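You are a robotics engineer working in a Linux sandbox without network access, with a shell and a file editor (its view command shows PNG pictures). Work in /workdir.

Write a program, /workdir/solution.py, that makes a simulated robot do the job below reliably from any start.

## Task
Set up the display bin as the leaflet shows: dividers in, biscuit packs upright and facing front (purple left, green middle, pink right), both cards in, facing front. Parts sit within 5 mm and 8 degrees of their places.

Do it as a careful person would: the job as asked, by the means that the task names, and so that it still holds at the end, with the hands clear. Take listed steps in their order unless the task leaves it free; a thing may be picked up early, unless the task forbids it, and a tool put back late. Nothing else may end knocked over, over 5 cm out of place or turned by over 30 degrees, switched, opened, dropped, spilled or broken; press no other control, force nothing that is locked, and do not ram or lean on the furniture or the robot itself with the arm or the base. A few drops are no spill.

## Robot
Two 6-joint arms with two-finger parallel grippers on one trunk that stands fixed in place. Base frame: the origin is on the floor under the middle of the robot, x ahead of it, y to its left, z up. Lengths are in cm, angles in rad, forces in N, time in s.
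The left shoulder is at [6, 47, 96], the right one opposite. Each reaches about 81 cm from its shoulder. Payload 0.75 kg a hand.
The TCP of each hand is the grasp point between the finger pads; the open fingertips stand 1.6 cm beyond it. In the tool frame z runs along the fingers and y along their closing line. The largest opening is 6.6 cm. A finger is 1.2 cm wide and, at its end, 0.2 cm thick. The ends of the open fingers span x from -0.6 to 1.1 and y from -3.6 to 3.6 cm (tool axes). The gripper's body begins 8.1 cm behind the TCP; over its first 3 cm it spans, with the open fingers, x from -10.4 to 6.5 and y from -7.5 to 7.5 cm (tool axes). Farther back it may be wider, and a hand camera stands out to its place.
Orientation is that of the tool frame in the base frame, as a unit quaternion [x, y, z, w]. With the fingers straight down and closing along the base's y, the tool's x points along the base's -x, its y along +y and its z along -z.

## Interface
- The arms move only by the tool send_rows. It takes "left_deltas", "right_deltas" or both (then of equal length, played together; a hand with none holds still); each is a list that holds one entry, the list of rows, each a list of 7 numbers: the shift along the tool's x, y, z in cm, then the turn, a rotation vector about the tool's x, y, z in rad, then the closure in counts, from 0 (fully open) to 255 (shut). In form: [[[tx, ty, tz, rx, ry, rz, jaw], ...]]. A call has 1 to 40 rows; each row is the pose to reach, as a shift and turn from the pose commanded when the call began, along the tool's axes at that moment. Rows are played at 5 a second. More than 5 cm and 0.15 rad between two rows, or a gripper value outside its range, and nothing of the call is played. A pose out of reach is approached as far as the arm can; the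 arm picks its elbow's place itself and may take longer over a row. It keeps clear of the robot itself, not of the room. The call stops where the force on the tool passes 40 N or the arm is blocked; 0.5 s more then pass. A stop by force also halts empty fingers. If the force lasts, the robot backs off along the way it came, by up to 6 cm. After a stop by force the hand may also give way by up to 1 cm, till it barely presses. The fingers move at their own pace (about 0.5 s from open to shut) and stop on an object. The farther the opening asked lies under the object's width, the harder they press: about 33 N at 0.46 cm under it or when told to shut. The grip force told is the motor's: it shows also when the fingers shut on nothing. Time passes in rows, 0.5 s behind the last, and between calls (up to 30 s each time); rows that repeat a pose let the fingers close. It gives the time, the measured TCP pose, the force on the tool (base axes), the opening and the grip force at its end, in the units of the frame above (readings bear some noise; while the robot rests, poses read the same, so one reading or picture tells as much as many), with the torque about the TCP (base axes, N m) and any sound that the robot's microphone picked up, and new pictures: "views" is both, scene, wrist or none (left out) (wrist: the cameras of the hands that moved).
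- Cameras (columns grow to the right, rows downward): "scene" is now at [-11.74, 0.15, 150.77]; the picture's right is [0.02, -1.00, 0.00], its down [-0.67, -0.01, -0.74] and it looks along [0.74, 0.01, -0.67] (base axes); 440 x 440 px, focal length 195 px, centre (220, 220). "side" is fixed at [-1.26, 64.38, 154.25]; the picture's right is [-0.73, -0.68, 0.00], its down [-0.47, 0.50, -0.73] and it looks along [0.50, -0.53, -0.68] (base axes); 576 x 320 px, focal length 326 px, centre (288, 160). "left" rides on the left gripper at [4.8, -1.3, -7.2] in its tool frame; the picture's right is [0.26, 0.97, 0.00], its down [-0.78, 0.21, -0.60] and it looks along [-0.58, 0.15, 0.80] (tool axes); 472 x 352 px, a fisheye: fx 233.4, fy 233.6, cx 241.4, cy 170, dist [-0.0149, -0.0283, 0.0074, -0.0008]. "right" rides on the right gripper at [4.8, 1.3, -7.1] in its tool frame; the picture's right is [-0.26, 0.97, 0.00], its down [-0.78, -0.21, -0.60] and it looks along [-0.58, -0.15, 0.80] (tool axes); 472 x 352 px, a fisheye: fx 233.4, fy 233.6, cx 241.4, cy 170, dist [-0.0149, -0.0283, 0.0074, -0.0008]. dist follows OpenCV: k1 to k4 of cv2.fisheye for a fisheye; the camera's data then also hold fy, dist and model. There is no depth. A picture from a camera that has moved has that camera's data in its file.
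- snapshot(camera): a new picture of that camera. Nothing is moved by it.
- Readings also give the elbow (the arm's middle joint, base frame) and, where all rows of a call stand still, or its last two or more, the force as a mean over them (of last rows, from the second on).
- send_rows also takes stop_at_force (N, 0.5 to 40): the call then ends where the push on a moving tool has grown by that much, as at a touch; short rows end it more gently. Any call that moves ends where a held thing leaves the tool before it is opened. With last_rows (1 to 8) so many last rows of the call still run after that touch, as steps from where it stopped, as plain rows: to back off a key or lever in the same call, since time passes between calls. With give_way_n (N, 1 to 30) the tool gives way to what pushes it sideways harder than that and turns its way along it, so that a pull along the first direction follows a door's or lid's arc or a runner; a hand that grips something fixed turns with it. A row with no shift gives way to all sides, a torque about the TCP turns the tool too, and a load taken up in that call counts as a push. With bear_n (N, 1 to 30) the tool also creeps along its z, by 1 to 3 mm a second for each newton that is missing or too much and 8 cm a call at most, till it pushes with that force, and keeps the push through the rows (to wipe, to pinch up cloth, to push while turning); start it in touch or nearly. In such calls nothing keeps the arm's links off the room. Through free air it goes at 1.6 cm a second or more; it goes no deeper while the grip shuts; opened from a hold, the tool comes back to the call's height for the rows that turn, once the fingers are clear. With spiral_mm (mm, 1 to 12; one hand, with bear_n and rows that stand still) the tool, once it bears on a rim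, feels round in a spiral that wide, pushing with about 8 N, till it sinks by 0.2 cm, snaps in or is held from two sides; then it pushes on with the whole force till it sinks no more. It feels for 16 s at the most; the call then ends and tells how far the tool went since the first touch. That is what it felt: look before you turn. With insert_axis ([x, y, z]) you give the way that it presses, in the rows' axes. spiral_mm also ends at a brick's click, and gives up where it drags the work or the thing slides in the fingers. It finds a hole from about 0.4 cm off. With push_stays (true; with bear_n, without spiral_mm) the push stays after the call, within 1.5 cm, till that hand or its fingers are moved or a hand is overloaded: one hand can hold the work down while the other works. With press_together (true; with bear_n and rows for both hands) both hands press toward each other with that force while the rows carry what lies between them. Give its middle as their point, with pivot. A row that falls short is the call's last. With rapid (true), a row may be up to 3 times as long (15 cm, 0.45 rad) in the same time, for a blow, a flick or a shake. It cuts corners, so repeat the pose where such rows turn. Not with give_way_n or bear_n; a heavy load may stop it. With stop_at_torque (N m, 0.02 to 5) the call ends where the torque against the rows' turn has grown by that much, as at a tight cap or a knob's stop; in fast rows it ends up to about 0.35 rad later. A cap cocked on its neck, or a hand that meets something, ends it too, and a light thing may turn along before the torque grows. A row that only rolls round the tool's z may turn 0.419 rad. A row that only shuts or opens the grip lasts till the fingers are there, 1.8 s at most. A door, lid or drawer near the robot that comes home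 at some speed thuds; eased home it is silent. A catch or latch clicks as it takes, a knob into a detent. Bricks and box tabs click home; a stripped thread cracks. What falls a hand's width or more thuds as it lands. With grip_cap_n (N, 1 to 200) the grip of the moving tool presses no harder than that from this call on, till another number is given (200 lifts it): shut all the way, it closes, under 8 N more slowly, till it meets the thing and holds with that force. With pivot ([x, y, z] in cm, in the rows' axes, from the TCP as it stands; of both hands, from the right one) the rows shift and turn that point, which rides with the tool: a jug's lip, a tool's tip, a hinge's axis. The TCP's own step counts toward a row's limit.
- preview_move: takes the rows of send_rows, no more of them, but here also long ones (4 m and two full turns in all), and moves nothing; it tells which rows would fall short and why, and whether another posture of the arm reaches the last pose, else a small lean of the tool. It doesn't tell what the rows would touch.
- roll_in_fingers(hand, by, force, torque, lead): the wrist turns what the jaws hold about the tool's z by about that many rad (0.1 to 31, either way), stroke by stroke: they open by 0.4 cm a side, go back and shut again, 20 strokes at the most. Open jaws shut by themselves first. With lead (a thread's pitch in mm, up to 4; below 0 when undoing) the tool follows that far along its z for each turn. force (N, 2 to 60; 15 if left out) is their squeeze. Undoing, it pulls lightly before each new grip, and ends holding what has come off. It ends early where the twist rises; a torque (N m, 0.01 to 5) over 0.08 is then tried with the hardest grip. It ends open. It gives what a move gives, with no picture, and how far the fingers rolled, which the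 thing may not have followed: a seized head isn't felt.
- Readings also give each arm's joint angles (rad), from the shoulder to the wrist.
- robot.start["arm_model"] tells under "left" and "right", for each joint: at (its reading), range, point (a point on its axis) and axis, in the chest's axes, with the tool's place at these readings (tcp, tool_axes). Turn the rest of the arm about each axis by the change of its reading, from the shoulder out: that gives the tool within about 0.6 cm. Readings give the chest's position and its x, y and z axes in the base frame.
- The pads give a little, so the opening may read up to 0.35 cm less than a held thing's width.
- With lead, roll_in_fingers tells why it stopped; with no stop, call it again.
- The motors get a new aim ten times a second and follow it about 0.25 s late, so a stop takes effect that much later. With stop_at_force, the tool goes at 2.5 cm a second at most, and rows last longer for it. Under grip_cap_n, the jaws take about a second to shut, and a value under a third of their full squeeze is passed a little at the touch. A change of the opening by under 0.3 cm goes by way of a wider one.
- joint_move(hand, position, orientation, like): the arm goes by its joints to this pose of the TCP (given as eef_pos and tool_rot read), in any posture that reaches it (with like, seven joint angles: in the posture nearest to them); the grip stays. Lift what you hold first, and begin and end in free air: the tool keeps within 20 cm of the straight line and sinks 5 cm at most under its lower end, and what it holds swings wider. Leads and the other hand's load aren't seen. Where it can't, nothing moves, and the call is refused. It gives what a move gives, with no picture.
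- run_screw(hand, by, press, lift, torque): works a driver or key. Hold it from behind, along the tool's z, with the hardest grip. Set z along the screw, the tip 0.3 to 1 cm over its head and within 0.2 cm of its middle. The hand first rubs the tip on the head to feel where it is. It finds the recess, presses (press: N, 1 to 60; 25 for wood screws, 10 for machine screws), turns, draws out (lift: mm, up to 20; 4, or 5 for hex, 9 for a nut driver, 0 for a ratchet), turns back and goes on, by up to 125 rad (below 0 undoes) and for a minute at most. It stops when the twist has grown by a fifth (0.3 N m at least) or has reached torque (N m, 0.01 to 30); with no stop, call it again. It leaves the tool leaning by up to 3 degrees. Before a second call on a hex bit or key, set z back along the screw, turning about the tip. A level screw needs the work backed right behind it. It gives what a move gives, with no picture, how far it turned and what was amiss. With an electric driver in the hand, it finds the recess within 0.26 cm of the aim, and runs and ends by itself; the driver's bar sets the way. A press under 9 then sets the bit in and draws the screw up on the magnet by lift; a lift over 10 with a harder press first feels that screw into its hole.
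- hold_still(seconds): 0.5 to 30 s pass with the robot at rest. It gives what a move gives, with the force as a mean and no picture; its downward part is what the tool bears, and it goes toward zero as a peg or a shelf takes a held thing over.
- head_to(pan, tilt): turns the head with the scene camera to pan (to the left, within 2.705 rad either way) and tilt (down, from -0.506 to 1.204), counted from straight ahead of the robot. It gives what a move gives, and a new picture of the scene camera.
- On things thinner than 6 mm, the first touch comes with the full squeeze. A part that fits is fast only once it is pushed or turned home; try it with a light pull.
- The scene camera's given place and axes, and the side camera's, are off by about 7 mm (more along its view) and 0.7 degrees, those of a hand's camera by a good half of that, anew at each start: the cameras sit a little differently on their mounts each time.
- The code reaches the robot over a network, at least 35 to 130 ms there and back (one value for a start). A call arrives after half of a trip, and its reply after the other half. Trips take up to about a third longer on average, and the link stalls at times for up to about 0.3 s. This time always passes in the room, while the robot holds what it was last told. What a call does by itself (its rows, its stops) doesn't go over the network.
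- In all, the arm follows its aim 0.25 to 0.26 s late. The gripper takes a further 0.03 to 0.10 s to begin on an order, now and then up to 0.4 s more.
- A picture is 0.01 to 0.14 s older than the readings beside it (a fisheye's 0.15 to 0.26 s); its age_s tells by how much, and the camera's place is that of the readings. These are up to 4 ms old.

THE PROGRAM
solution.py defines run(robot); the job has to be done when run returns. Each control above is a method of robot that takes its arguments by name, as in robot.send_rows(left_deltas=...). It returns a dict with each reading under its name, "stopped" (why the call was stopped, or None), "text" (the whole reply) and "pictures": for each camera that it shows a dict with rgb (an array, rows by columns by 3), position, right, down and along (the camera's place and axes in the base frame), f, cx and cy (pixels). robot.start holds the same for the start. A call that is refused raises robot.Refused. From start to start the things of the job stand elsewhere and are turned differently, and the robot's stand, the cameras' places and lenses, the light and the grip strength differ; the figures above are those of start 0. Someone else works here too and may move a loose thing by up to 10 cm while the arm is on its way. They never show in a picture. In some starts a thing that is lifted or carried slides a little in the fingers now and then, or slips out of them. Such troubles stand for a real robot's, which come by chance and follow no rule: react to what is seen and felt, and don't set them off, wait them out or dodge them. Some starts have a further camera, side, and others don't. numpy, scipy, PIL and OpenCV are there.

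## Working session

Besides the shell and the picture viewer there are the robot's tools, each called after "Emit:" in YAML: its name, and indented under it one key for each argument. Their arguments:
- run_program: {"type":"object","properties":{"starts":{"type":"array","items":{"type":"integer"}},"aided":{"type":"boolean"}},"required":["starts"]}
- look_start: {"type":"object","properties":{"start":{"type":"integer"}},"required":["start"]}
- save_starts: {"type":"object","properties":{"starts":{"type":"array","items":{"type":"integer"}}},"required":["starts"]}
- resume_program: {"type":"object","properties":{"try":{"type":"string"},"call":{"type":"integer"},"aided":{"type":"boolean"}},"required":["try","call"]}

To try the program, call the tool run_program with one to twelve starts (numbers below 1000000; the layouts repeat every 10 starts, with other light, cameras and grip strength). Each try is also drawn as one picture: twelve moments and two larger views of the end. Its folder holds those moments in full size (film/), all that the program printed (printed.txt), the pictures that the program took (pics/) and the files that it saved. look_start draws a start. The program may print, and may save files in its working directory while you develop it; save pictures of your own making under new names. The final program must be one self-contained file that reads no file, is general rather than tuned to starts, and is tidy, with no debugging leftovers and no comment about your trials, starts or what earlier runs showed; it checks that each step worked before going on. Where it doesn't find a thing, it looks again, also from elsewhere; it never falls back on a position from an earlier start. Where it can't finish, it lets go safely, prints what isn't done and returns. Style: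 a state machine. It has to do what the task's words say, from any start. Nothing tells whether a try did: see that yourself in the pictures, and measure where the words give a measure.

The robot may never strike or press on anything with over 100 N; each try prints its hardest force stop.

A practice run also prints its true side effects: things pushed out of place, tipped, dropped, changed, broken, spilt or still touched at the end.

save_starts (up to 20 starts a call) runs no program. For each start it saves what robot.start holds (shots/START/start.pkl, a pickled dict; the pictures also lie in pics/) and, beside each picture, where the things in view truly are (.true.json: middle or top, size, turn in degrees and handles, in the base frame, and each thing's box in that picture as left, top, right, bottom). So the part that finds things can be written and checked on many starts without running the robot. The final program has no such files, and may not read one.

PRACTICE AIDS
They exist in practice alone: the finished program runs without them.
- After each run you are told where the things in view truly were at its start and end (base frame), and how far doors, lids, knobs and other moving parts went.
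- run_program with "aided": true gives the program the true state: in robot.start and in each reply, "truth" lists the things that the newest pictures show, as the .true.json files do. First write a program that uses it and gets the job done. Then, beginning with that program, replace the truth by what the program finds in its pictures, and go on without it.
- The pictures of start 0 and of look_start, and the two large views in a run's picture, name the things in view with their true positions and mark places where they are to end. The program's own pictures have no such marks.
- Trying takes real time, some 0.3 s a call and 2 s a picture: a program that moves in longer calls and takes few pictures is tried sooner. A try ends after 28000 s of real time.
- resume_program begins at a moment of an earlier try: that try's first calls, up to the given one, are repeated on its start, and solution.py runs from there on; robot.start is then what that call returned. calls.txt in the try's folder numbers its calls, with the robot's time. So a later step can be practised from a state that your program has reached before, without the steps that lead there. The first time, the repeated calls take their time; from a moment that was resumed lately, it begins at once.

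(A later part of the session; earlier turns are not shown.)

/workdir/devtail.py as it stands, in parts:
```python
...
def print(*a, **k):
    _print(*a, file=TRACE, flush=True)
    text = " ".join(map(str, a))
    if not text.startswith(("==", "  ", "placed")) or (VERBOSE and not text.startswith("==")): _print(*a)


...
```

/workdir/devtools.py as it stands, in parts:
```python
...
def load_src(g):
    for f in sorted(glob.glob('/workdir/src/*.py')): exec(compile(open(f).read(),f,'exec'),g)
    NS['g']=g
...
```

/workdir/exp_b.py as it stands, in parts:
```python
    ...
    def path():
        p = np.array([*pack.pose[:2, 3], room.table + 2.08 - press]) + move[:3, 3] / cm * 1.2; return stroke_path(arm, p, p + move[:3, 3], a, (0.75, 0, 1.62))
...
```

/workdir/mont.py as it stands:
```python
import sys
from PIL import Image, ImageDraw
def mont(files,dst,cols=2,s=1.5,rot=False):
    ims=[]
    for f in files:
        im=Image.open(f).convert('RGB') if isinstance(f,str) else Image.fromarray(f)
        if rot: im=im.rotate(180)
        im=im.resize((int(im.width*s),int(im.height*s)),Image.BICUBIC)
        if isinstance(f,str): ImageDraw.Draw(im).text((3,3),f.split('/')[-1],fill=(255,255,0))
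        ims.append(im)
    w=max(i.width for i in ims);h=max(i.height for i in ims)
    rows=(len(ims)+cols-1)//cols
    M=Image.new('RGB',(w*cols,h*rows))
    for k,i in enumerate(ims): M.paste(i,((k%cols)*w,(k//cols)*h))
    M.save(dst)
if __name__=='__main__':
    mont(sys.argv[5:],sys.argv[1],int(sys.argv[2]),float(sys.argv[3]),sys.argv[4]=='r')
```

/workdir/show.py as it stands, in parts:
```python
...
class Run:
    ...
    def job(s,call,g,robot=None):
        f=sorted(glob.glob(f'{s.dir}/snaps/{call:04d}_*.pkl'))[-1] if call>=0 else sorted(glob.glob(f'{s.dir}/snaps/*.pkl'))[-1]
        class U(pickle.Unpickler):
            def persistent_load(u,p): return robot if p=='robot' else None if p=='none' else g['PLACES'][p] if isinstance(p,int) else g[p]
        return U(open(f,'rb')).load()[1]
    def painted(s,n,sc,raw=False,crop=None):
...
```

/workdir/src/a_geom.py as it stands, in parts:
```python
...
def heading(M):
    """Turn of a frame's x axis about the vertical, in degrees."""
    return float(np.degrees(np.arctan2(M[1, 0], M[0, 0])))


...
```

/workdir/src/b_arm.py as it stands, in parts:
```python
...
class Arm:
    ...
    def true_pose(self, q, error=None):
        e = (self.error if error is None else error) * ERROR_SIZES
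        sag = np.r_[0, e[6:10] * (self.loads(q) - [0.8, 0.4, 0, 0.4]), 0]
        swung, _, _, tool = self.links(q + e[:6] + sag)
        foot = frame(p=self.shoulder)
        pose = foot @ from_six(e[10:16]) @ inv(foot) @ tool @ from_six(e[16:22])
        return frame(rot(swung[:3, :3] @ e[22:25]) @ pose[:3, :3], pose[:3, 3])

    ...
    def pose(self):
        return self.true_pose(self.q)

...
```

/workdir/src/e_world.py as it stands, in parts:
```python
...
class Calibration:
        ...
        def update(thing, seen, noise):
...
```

View /workdir/v/a.png

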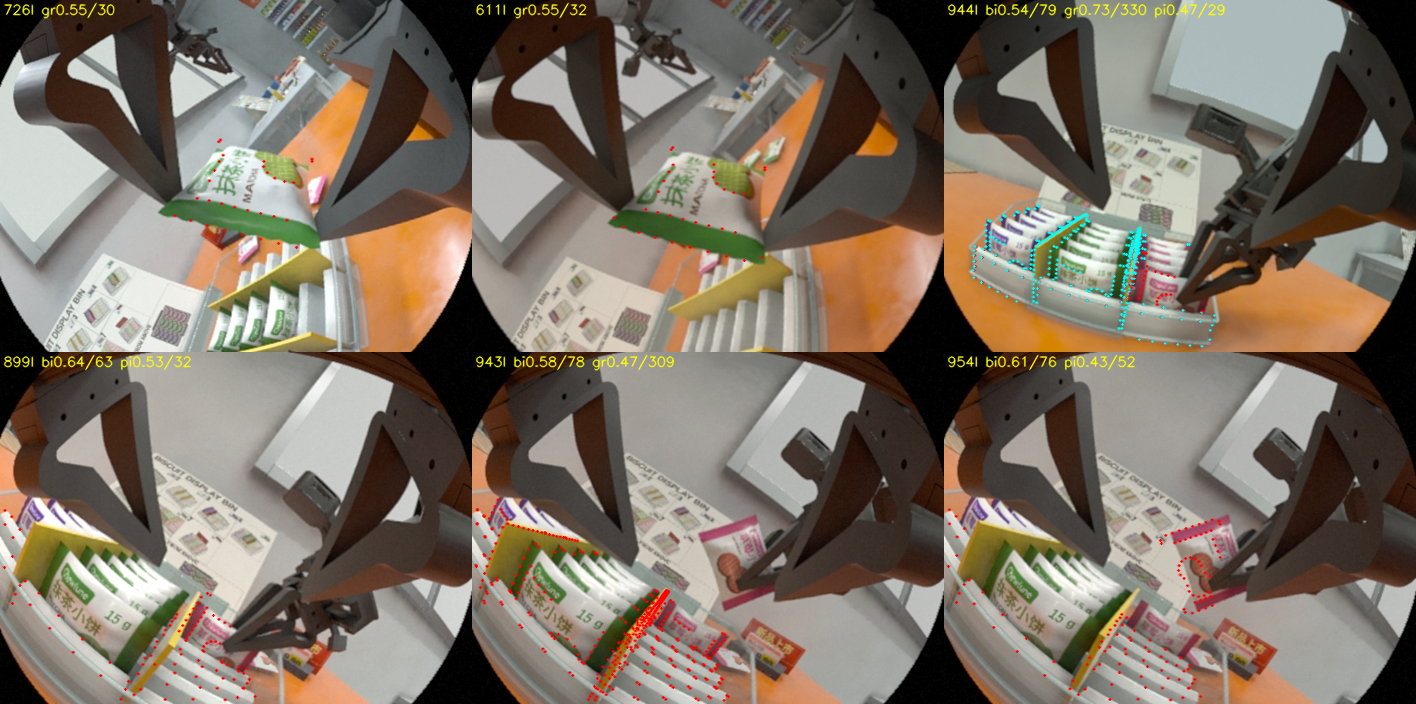

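```bash
cd /workdir; python - <<'E'
from show import *
g={}; load_src(g); globals().update({k:v for k,v in g.items() if k[0]!='_'})
r=Run('026_start67'); job=r.job(904,g); arm=job.room.right
for n,side,fn,before,goal,way,q,cmd,held in r.log['notes']:
    if 884<=n<=923 and side=='right':
        rep=r.calls[n][3]; print(n,fn,'goal',arm.true_pose(goal)[:3,3],'miss',(arm.true_pose(q)-arm.true_pose(goal))[:3,3],'F',rep['right_wrist_force'],rep['right_width'],rep['right_gripper_force'])
print(job.room.bin.pose[:3,3],heading(job.room.bin.pose))
mont([r.painted(n,1.5,True,c) for n,c in ((899,(170,170,400,350)),(901,(120,100,350,280)),(912,(170,120,400,300)),(914,(120,100,350,280)))],'/workdir/v/a.png',4,1)
E
```

```text
884 follow goal [45.32 -9.71 86.68] miss [ 0.05 -0.07  0.07] F [1.2, -0.3, 1.3] 2.04 7.7
886 follow goal [45.32 -9.71 86.68] miss [ 0.   -0.07 -0.11] F [0.7, -0.4, 1.6] 2.04 7.3
887 settle goal [45.32 -9.71 86.68] miss [ 0.02 -0.04 -0.09] F [5.6, 3.1, 0.0] 2.04 7.5
888 settle goal [45.32 -9.71 86.68] miss [ 0.07 -0.08 -0.01] F [-1.2, -1.0, -0.1] 2.04 8.2
889 settle goal [45.32 -9.71 86.68] miss [ 0.06 -0.05  0.04] F [-1.0, -1.3, 0.5] 2.04 7.8
890 settle goal [45.32 -9.71 86.68] miss [-0.05  0.03 -0.02] F [-4.4, -3.7, -0.3] 2.04 6.8
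891 settle goal [45.32 -9.71 86.68] miss [ 0.   -0.06 -0.08] F [5.4, 3.0, 0.8] 2.04 7.8
896 follow goal [45.3  -9.76 85.07] miss [-0.04 -0.02  0.06] F [1.3, 0.1, 1.4] 2.04 7.2
897 follow goal [45.3  -9.76 80.07] miss [-0.07 -0.1   0.08] F [1.4, -1.1, 1.6] 2.04 7.8
904 follow goal [45.25 -9.9  88.03] miss [ 0.03 -0.07  0.01] F [0.0, 0.0, -0.1] 2.04 7.5
905 follow goal [45.3  -9.76 88.37] miss [ 0.08 -0.11  0.  ] F [-1.0, 0.6, -0.3] 2.04 8.0
906 follow goal [45.3  -9.76 86.67] miss [ 0.07 -0.17  0.06] F [1.2, -0.6, 1.9] 2.04 7.9
908 follow goal [45.3  -9.76 86.67] miss [ 0.03 -0.14  0.  ] F [0.3, 0.6, 1.8] 2.04 7.4
909 settle goal [45.3  -9.76 86.67] miss [ 0.07 -0.07  0.02] F [-3.6, -2.8, -0.4] 2.04 7.1
910 settle goal [45.3  -9.76 86.67] miss [-0.03  0.06  0.02] F [1.4, 0.6, 1.1] 2.04 7.5
915 follow goal [45.28 -9.72 85.04] miss [0.06 0.14 0.4 ] F [0.6, 0.1, 3.6] 2.06 7.6
916 settle goal [45.28 -9.72 85.04] miss [-0.04 -0.03  0.1 ] F [2.0, 0.1, 2.7] 2.06 7.5
917 follow goal [45.28 -9.72 80.04] miss [0.44 0.15 1.17] F [-0.9, -1.3, 12.1] 2.09 9.3
918 settle goal [45.28 -9.72 80.04] miss [0.41 0.16 0.82] F [-0.5, -0.3, 12.1] 2.09 8.4
919 settle goal [45.28 -9.72 80.04] miss [0.39 0.15 0.72] F [2.2, -0.6, 12.7] 2.07 7.8
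922 follow goal [45.65 -9.55 88.66] miss [-0.05  0.08 -0.05] F [-0.3, 0.0, -2.6] 2.04 7.9
923 follow goal [45.28 -9.72 88.34] miss [ 0.01  0.   -0.05] F [5.3, 3.2, -0.9] 2.04 7.9
[42.55 -0.21 74.06] -2.1462524420774107
```

View /workdir/v/a.png

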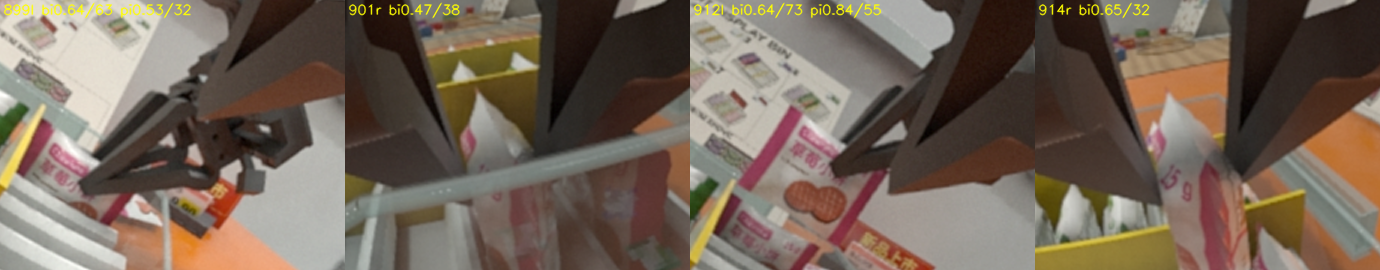

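```bash
cd /workdir; cat > tr.py <<'E'
"""tr.py RUN lo hi : goals, misses and forces of the moves"""
from show import *
g={}; load_src(g); globals().update({k:v for k,v in g.items() if k[0]!='_'})
def moves(name,lo,hi):
    r=Run(name); c=max(int(os.path.basename(f)[:4]) for f in glob.glob(r.dir+'/snaps/*') if int(os.path.basename(f)[:4])<=lo); job=r.job(c,g)
    for n,side,fn,before,goal,way,q,cmd,held in r.log['notes']:
        if lo<=n<=hi:
            arm=getattr(job.room,side); rep=r.calls[n][3]; P=arm.true_pose(goal)
            print(n,side[0],fn[:3],P[:3,3].round(1),'tilt %.0f'%np.degrees(np.arccos(-P[2,2])),'miss',(arm.true_pose(q)-P)[:3,3],'F',rep[side+'_wrist_force'],'w',rep[side+'_width'],'q2 %.3f q3 %.2f'%(goal[1],goal[2]))
    return r,job
if __name__=='__main__': moves(sys.argv[1],int(sys.argv[2]),int(sys.argv[3]))
E
for s in 14 16 17 15 19; do grep -B1 -m1 "met something" runs/026_start$s/trace.txt | tr '\n' ' '; echo; done; grep -B3 -A1 "header card, take" runs/026_start13/trace.txt | cut -c1-100; grep -B2 -A2 "no free way" runs/026_start17/trace.txt | cut -c1-100;  grep -h "  rack" runs/026_start1[0-9]/trace.txt | awk '{print $2}' | tr '\n' ' '
```

```text
== 186 pull_rack t=309 left divider, pull_rack: the right hand met something on its way down 
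== 171 pull_rack t=286 left divider, pull_rack: the right hand met something on its way down 
== 481 push_pack t=698 purple pack 1, push_pack: the left hand met something on its way down 
== 1460 push_pack t=2362 pink pack 3, push_pack: the left hand met something on its way down 
== 192 pull_rack t=310 left divider, pull_rack: the right hand met something on its way down 
== 981 choose t=1517
== 981 take_plate t=1517
  rack 0.50/113 [ 2.1  1.1 -0.4 -0.  -0.2 -0.8]
header card, take_plate: the right fingers shut to 0.00 cm, not to 0.25
== 997 recover t=1536
== 1000 choose t=1540
== 1000 take_plate t=1540
  rack 0.54/113 [ 2.8  1.9 -0.4 -0.  -0.2 -1.8]
header card, take_plate: the right hand met something on its way down
== 1015 recover t=1560
== 646 hand_over t=934
  grasp 0.82/33 [-0.9  0.5 -0.3 -0.1  0.1  0. ] 5.75
green pack 3, hand_over: the left hand has no free way
== 649 recover t=943
== 653 choose t=948
0.48/223 0.87/124 0.70/109 0.71/111 [ 0.48/218 0.73/201 0.72/139 0.73/128 [ 0.59/151 0.46/128 0.75/108 0.61/94 [ 0.78/173 0.55/138 0.76/113 0.50/113 0.54/113 0.72/114 [ 0.34/222 0.22/128 0.70/142 0.65/122 [ 0.44/158 0.37/138 0.52/108 0.74/109 [ 0.62/210 0.66/133 0.46/132 0.60/105 [ 0.64/212 0.57/163 0.69/124 0.75/117 [ 0.81/188 0.73/135 0.50/120 0.74/112 [ 0.85/159 0.53/157 0.73/113 0.45/144 [ 
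```

```bash
cd /workdir; python - <<'E'
from tr import *
moves('026_start14',186,193); print(); moves('026_start17',481,487); print(); moves('026_start15',1460,1466); print()
r,job=moves('026_start13',981,1014)
print([n for n in r.views if 981<=n<=1030])
ims=[r.painted(n,1.0) for n in r.views if 981<=n<=1030]
r=Run('026_start19'); ims+=[r.painted([n for n in r.views if 1040<=n][0],1.0)][:0]
mont(ims[:6],'/workdir/v/a.png',3,1)
E
grep -A28 "return_bin" runs/026_start18/trace.txt | grep -v "^==" | head -8 | cut -c1-130; tail -5 runs/026_start18/trace.txt | cut -c1-130; grep -A12 -m1 "return_bin t" runs/026_start12/trace.txt | cut -c1-100
```

```text
187 r fol [ 59.8 -37.7  85.7] tilt 12 miss [-0.06 -0.09  0.04] F [-6.1, -0.8, 0.2] w 1.97 q2 0.638 q3 1.32
188 r fol [ 59.8 -37.7  82.7] tilt 12 miss [ 0.13 -0.01  0.07] F [1.0, -0.2, 1.3] w 0.0 q2 0.682 q3 1.35
189 r fol [ 59.8 -37.7  80.7] tilt 12 miss [0.74 0.09 1.69] F [0.1, -0.9, 16.2] w 0.0 q2 0.715 q3 1.36
190 r set [ 59.8 -37.7  80.7] tilt 12 miss [0.76 0.08 1.67] F [2.5, 0.7, 19.7] w 0.0 q2 0.715 q3 1.36
191 r set [ 59.8 -37.7  80.7] tilt 12 miss [0.75 0.07 1.66] F [1.5, -0.3, 24.6] w 0.0 q2 0.715 q3 1.36

481 r fol [ 36.6 -43.9 101.6] tilt 9 miss [-0.04 -0.02  0.03] F [3.0, 0.4, 0.2] w 2.65 q2 -0.250 q3 2.00
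482 l fol [75.1 38.8 81.6] tilt 32 miss [0.36 0.12 0.16] F [-2.1, 1.0, 1.2] w 0.0 q2 1.103 q3 0.66
483 l fol [75.1 38.8 78.6] tilt 32 miss [ 0.09  0.12 -0.22] F [-11.4, 1.6, 2.5] w 0.0 q2 1.151 q3 0.67
484 l fol [75.1 38.8 76.6] tilt 32 miss [1.21 0.   3.27] F [-24.7, 3.7, 6.1] w 0.0 q2 1.188 q3 0.66
485 l set [75.1 38.8 76.6] tilt 32 miss [ 0.84 -0.01  2.26] F [-13.6, 1.8, 7.1] w 0.0 q2 1.188 q3 0.66
486 l set [75.1 38.8 76.6] tilt 32 miss [ 0.22 -0.05  0.85] F [-11.2, 2.0, 6.4] w 0.0 q2 1.188 q3 0.66

1460 r fol [ 36.7 -43.3 101.5] tilt 9 miss [ 0.01  0.1  -0.17] F [3.2, 1.2, -0.3] w 2.64 q2 -0.250 q3 2.00
1461 l fol [66.1 20.5 81.6] tilt 18 miss [ 0.12 -0.27 -0.08] F [-9.0, 3.9, 0.4] w 0.0 q2 1.122 q3 0.55
1462 l fol [66.1 20.5 78.6] tilt 18 miss [ 0.28 -0.42  0.99] F [-3.2, 2.1, 3.2] w 0.0 q2 1.159 q3 0.58
1463 l fol [66.1 20.5 76.6] tilt 18 miss [ 0.71 -0.61  2.87] F [-13.4, 5.6, 6.5] w 0.0 q2 1.191 q3 0.58
1464 l set [66.1 20.5 76.6] tilt 18 miss [ 0.29 -0.33  1.27] F [-17.6, 7.6, 6.2] w 0.0 q2 1.191 q3 0.58
1465 l set [66.1 20.5 76.6] tilt 18 miss [ 0.32 -0.25  1.38] F [-11.3, 4.4, 6.3] w 0.0 q2 1.191 q3 0.58

981 r fol [ 35.7 -44.1 101.4] tilt 6 miss [-0.08 -0.16  0.15] F [3.3, 0.6, -0.9] w 0.76 q2 -0.250 q3 2.00
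982 r fol [ 54.6 -39.8  89.3] tilt 37 miss [-0.19  0.07  0.27] F [-2.6, 0.0, 1.4] w 6.59 q2 0.271 q3 1.94
985 r fol [ 67.4 -40.8  88.8] tilt 35 miss [ 0.07 -0.09  0.09] F [-4.2, 0.7, 0.1] w 2.0 q2 1.003 q3 0.63
988 r fol [ 67.4 -40.8  84.4] tilt 35 miss [-0.27 -0.09 -0.31] F [-5.5, 0.0, 0.5] w 2.0 q2 1.041 q3 0.70
989 r set [ 67.4 -40.8  84.4] tilt 35 miss [ 0.41 -0.13  0.67] F [-3.5, -0.4, 0.9] w 2.0 q2 1.041 q3 0.70
990 r set [ 67.4 -40.8  84.4] tilt 35 miss [-0.25 -0.05 -0.27] F [10.6, -1.0, -1.2] w 2.0 q2 1.041 q3 0.70
991 r set [ 67.4 -40.8  84.4] tilt 35 miss [-0.01 -0.02  0.22] F [-7.9, 0.6, -0.1] w 2.0 q2 1.041 q3 0.70
992 r set [ 67.4 -40.8  84.4] tilt 35 miss [ 0.02 -0.05  0.14] F [-7.0, 0.3, 0.9] w 2.0 q2 1.041 q3 0.70
993 r set [ 67.4 -40.8  84.4] tilt 35 miss [-0.01 -0.06 -0.03] F [3.8, -0.2, 0.3] w 2.0 q2 1.041 q3 0.70
994 r fol [ 67.4 -40.8  81.8] tilt 35 miss [-0.01  0.88  0.92] F [-8.3, 1.9, 9.4] w 1.94 q2 1.075 q3 0.72
995 r set [ 67.4 -40.8  81.8] tilt 35 miss [0.27 0.75 0.81] F [-9.3, 2.4, 8.8] w 1.94 q2 1.075 q3 0.72
996 r set [ 67.4 -40.8  81.8] tilt 35 miss [-0.18  0.57  0.02] F [-0.2, 1.5, 4.4] w 1.94 q2 1.075 q3 0.72
997 r gri [ 67.4 -40.8  81.8] tilt 35 miss [-0.46 -0.01 -0.81] F [-4.5, 1.0, 2.7] w 0.0 q2 1.075 q3 0.72
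1000 r fol [ 67.  -40.8  89. ] tilt 35 miss [-0.08 -0.07  0.42] F [-0.2, -0.4, -1.8] w 0.0 q2 0.997 q3 0.63
1001 r fol [ 53.9 -40.5  88.8] tilt 41 miss [-0.08  0.1  -0.12] F [5.2, -0.6, -1.6] w 6.59 q2 0.265 q3 2.01
1004 r fol [ 67.5 -40.4  88.8] tilt 35 miss [-0.06 -0.04 -0.01] F [-9.3, 0.6, 0.1] w 2.05 q2 1.009 q3 0.62
1007 r fol [ 67.5 -40.4  84.4] tilt 35 miss [-0.19 -0.03 -0.46] F [-8.7, 0.3, 0.5] w 2.05 q2 1.046 q3 0.69
1008 r set [ 67.5 -40.4  84.4] tilt 35 miss [ 0.42 -0.03  1.01] F [-3.7, 1.2, -0.7] w 2.05 q2 1.046 q3 0.69
1009 r set [ 67.5 -40.4  84.4] tilt 35 miss [-0.07 -0.08 -0.38] F [1.1, 0.3, 1.2] w 2.05 q2 1.046 q3 0.69
1010 r set [ 67.5 -40.4  84.4] tilt 35 miss [ 0.3  -0.08  0.74] F [-2.4, 1.5, -1.2] w 2.05 q2 1.046 q3 0.69
1011 r set [ 67.5 -40.4  84.4] tilt 35 miss [-0.36  0.6  -0.77] F [6.6, 0.1, 0.0] w 2.05 q2 1.046 q3 0.69
1012 r set [ 67.5 -40.4  84.4] tilt 35 miss [ 0.05 -0.    0.22] F [1.4, 0.4, -2.2] w 2.05 q2 1.046 q3 0.69
1013 r fol [ 67.5 -40.4  81.8] tilt 35 miss [0.28 1.83 1.89] F [0.6, 1.5, 11.7] w 2.05 q2 1.080 q3 0.71
1014 r set [ 67.5 -40.4  81.8] tilt 35 miss [0.45 1.78 1.79] F [-2.5, 6.2, 15.4] w 2.08 q2 1.080 q3 0.71
[984, 987, 1003, 1006, 1021, 1024, 1027]
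  display 0.61/382 [ 1.1 -0.7  0.7 -0.   0.  -0.2]
  display 0.54/343 [-1.3  3.8  0.6 -0.1 -0.   1.4]
  display 0.52/362 [-4.   3.8  0.1 -0.1  0.1  1.7]
  display 0.53/360 [-8.1  4.2  0.5 -0.1  0.1  1.9]
  display 0.53/360 [-7.2  4.2  0.3 -0.1  0.1  1.9]
  table 74.13 offsets [array([ 0.2,  0.2, -0.4, -0.8, -0.9, -0.4]), array([ 2. ,  0.6, -0.1, -6.5, -2. , -3.4])]
   bin [51.57  0.17] 1.8
   rack [ 74.   -35.66] -19.8
  table 74.13 offsets [array([ 0.2,  0.2, -0.4, -0.8, -0.9, -0.4]), array([ 2. ,  0.6, -0.1, -6.5, -2. , -3.4])]
   bin [51.57  0.17] 1.8
   rack [ 74.   -35.66] -19.8
   0 packs: 
calls 1117 pictures 220 robot time 1749.2 real 1336 cpu 134
== 1133 return_bin t=1709
  display 0.61/377 [ 0.9 -1.   0.9 -0.1 -0.1 -0.1]
  display 0.49/314 [-5.5  3.9  0.   0.   0.   0.5]
  display 0.49/300 [-7.5  6.5  1.8 -0.2 -0.4  3.3]
  display 0.48/332 [-0.2  4.6  0.4 -0.1 -0.1  2.3]
putting the bin back, return_bin: the bin does not show
== 1156 recover t=1753
== 1159 choose t=1758
== 1159 return_bin t=1758
  display 0.49/327 [-1.1  4.3  0.2 -0.1 -0.1  1.9]
  display 0.54/315 [-7.5  5.7  0.9 -0.  -0.1  2.3]
  display 0.48/302 [-4.2  3.5 -0.2  0.1 -0.   0. ]
  display 0.49/303 [-6.9  6.6  1.4 -0.2 -0.4  3.3]
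```

```bash
cd /workdir; wc -l src/*.py; ls
```

```text
   149 src/a_geom.py
   245 src/b_arm.py
   232 src/c_vision.py
   296 src/d_shapes.py
   150 src/e_world.py
   322 src/f_room.py
   391 src/g_work.py
   331 src/h_job.py
  2116 total
an1.py
an10.py
an2.py
an3.py
an4.py
an5.py
an6.py
an7.py
an8.py
an9.py
ba.py
ba2.py
ba3.pkl
ba3.py
base_explore.py
build.py
cover.py
cover2.py
devtail.py
devtools.py
dv.py
ed.py
edge0.py
exp1.py
exp_a.py
exp_b.py
exp_c.py
exp_d.py
exp_e.py
exp_lib.py
fake.py
finger.pkl
fitfinger.py
hyst.pkl
layouts.pkl
mont.py
pics
plan.py
runs
shots
show.py
solution.py
src
start0
t1.py
t10.py
t11.py
t12.py
t13.py
t14.py
t15.py
t16.py
t17.py
t18.py
t19.py
t2.py
t3.py
t4.py
t5.py
t6.py
t7.py
t8.py
t9.py
tr.py
up.py
v
```

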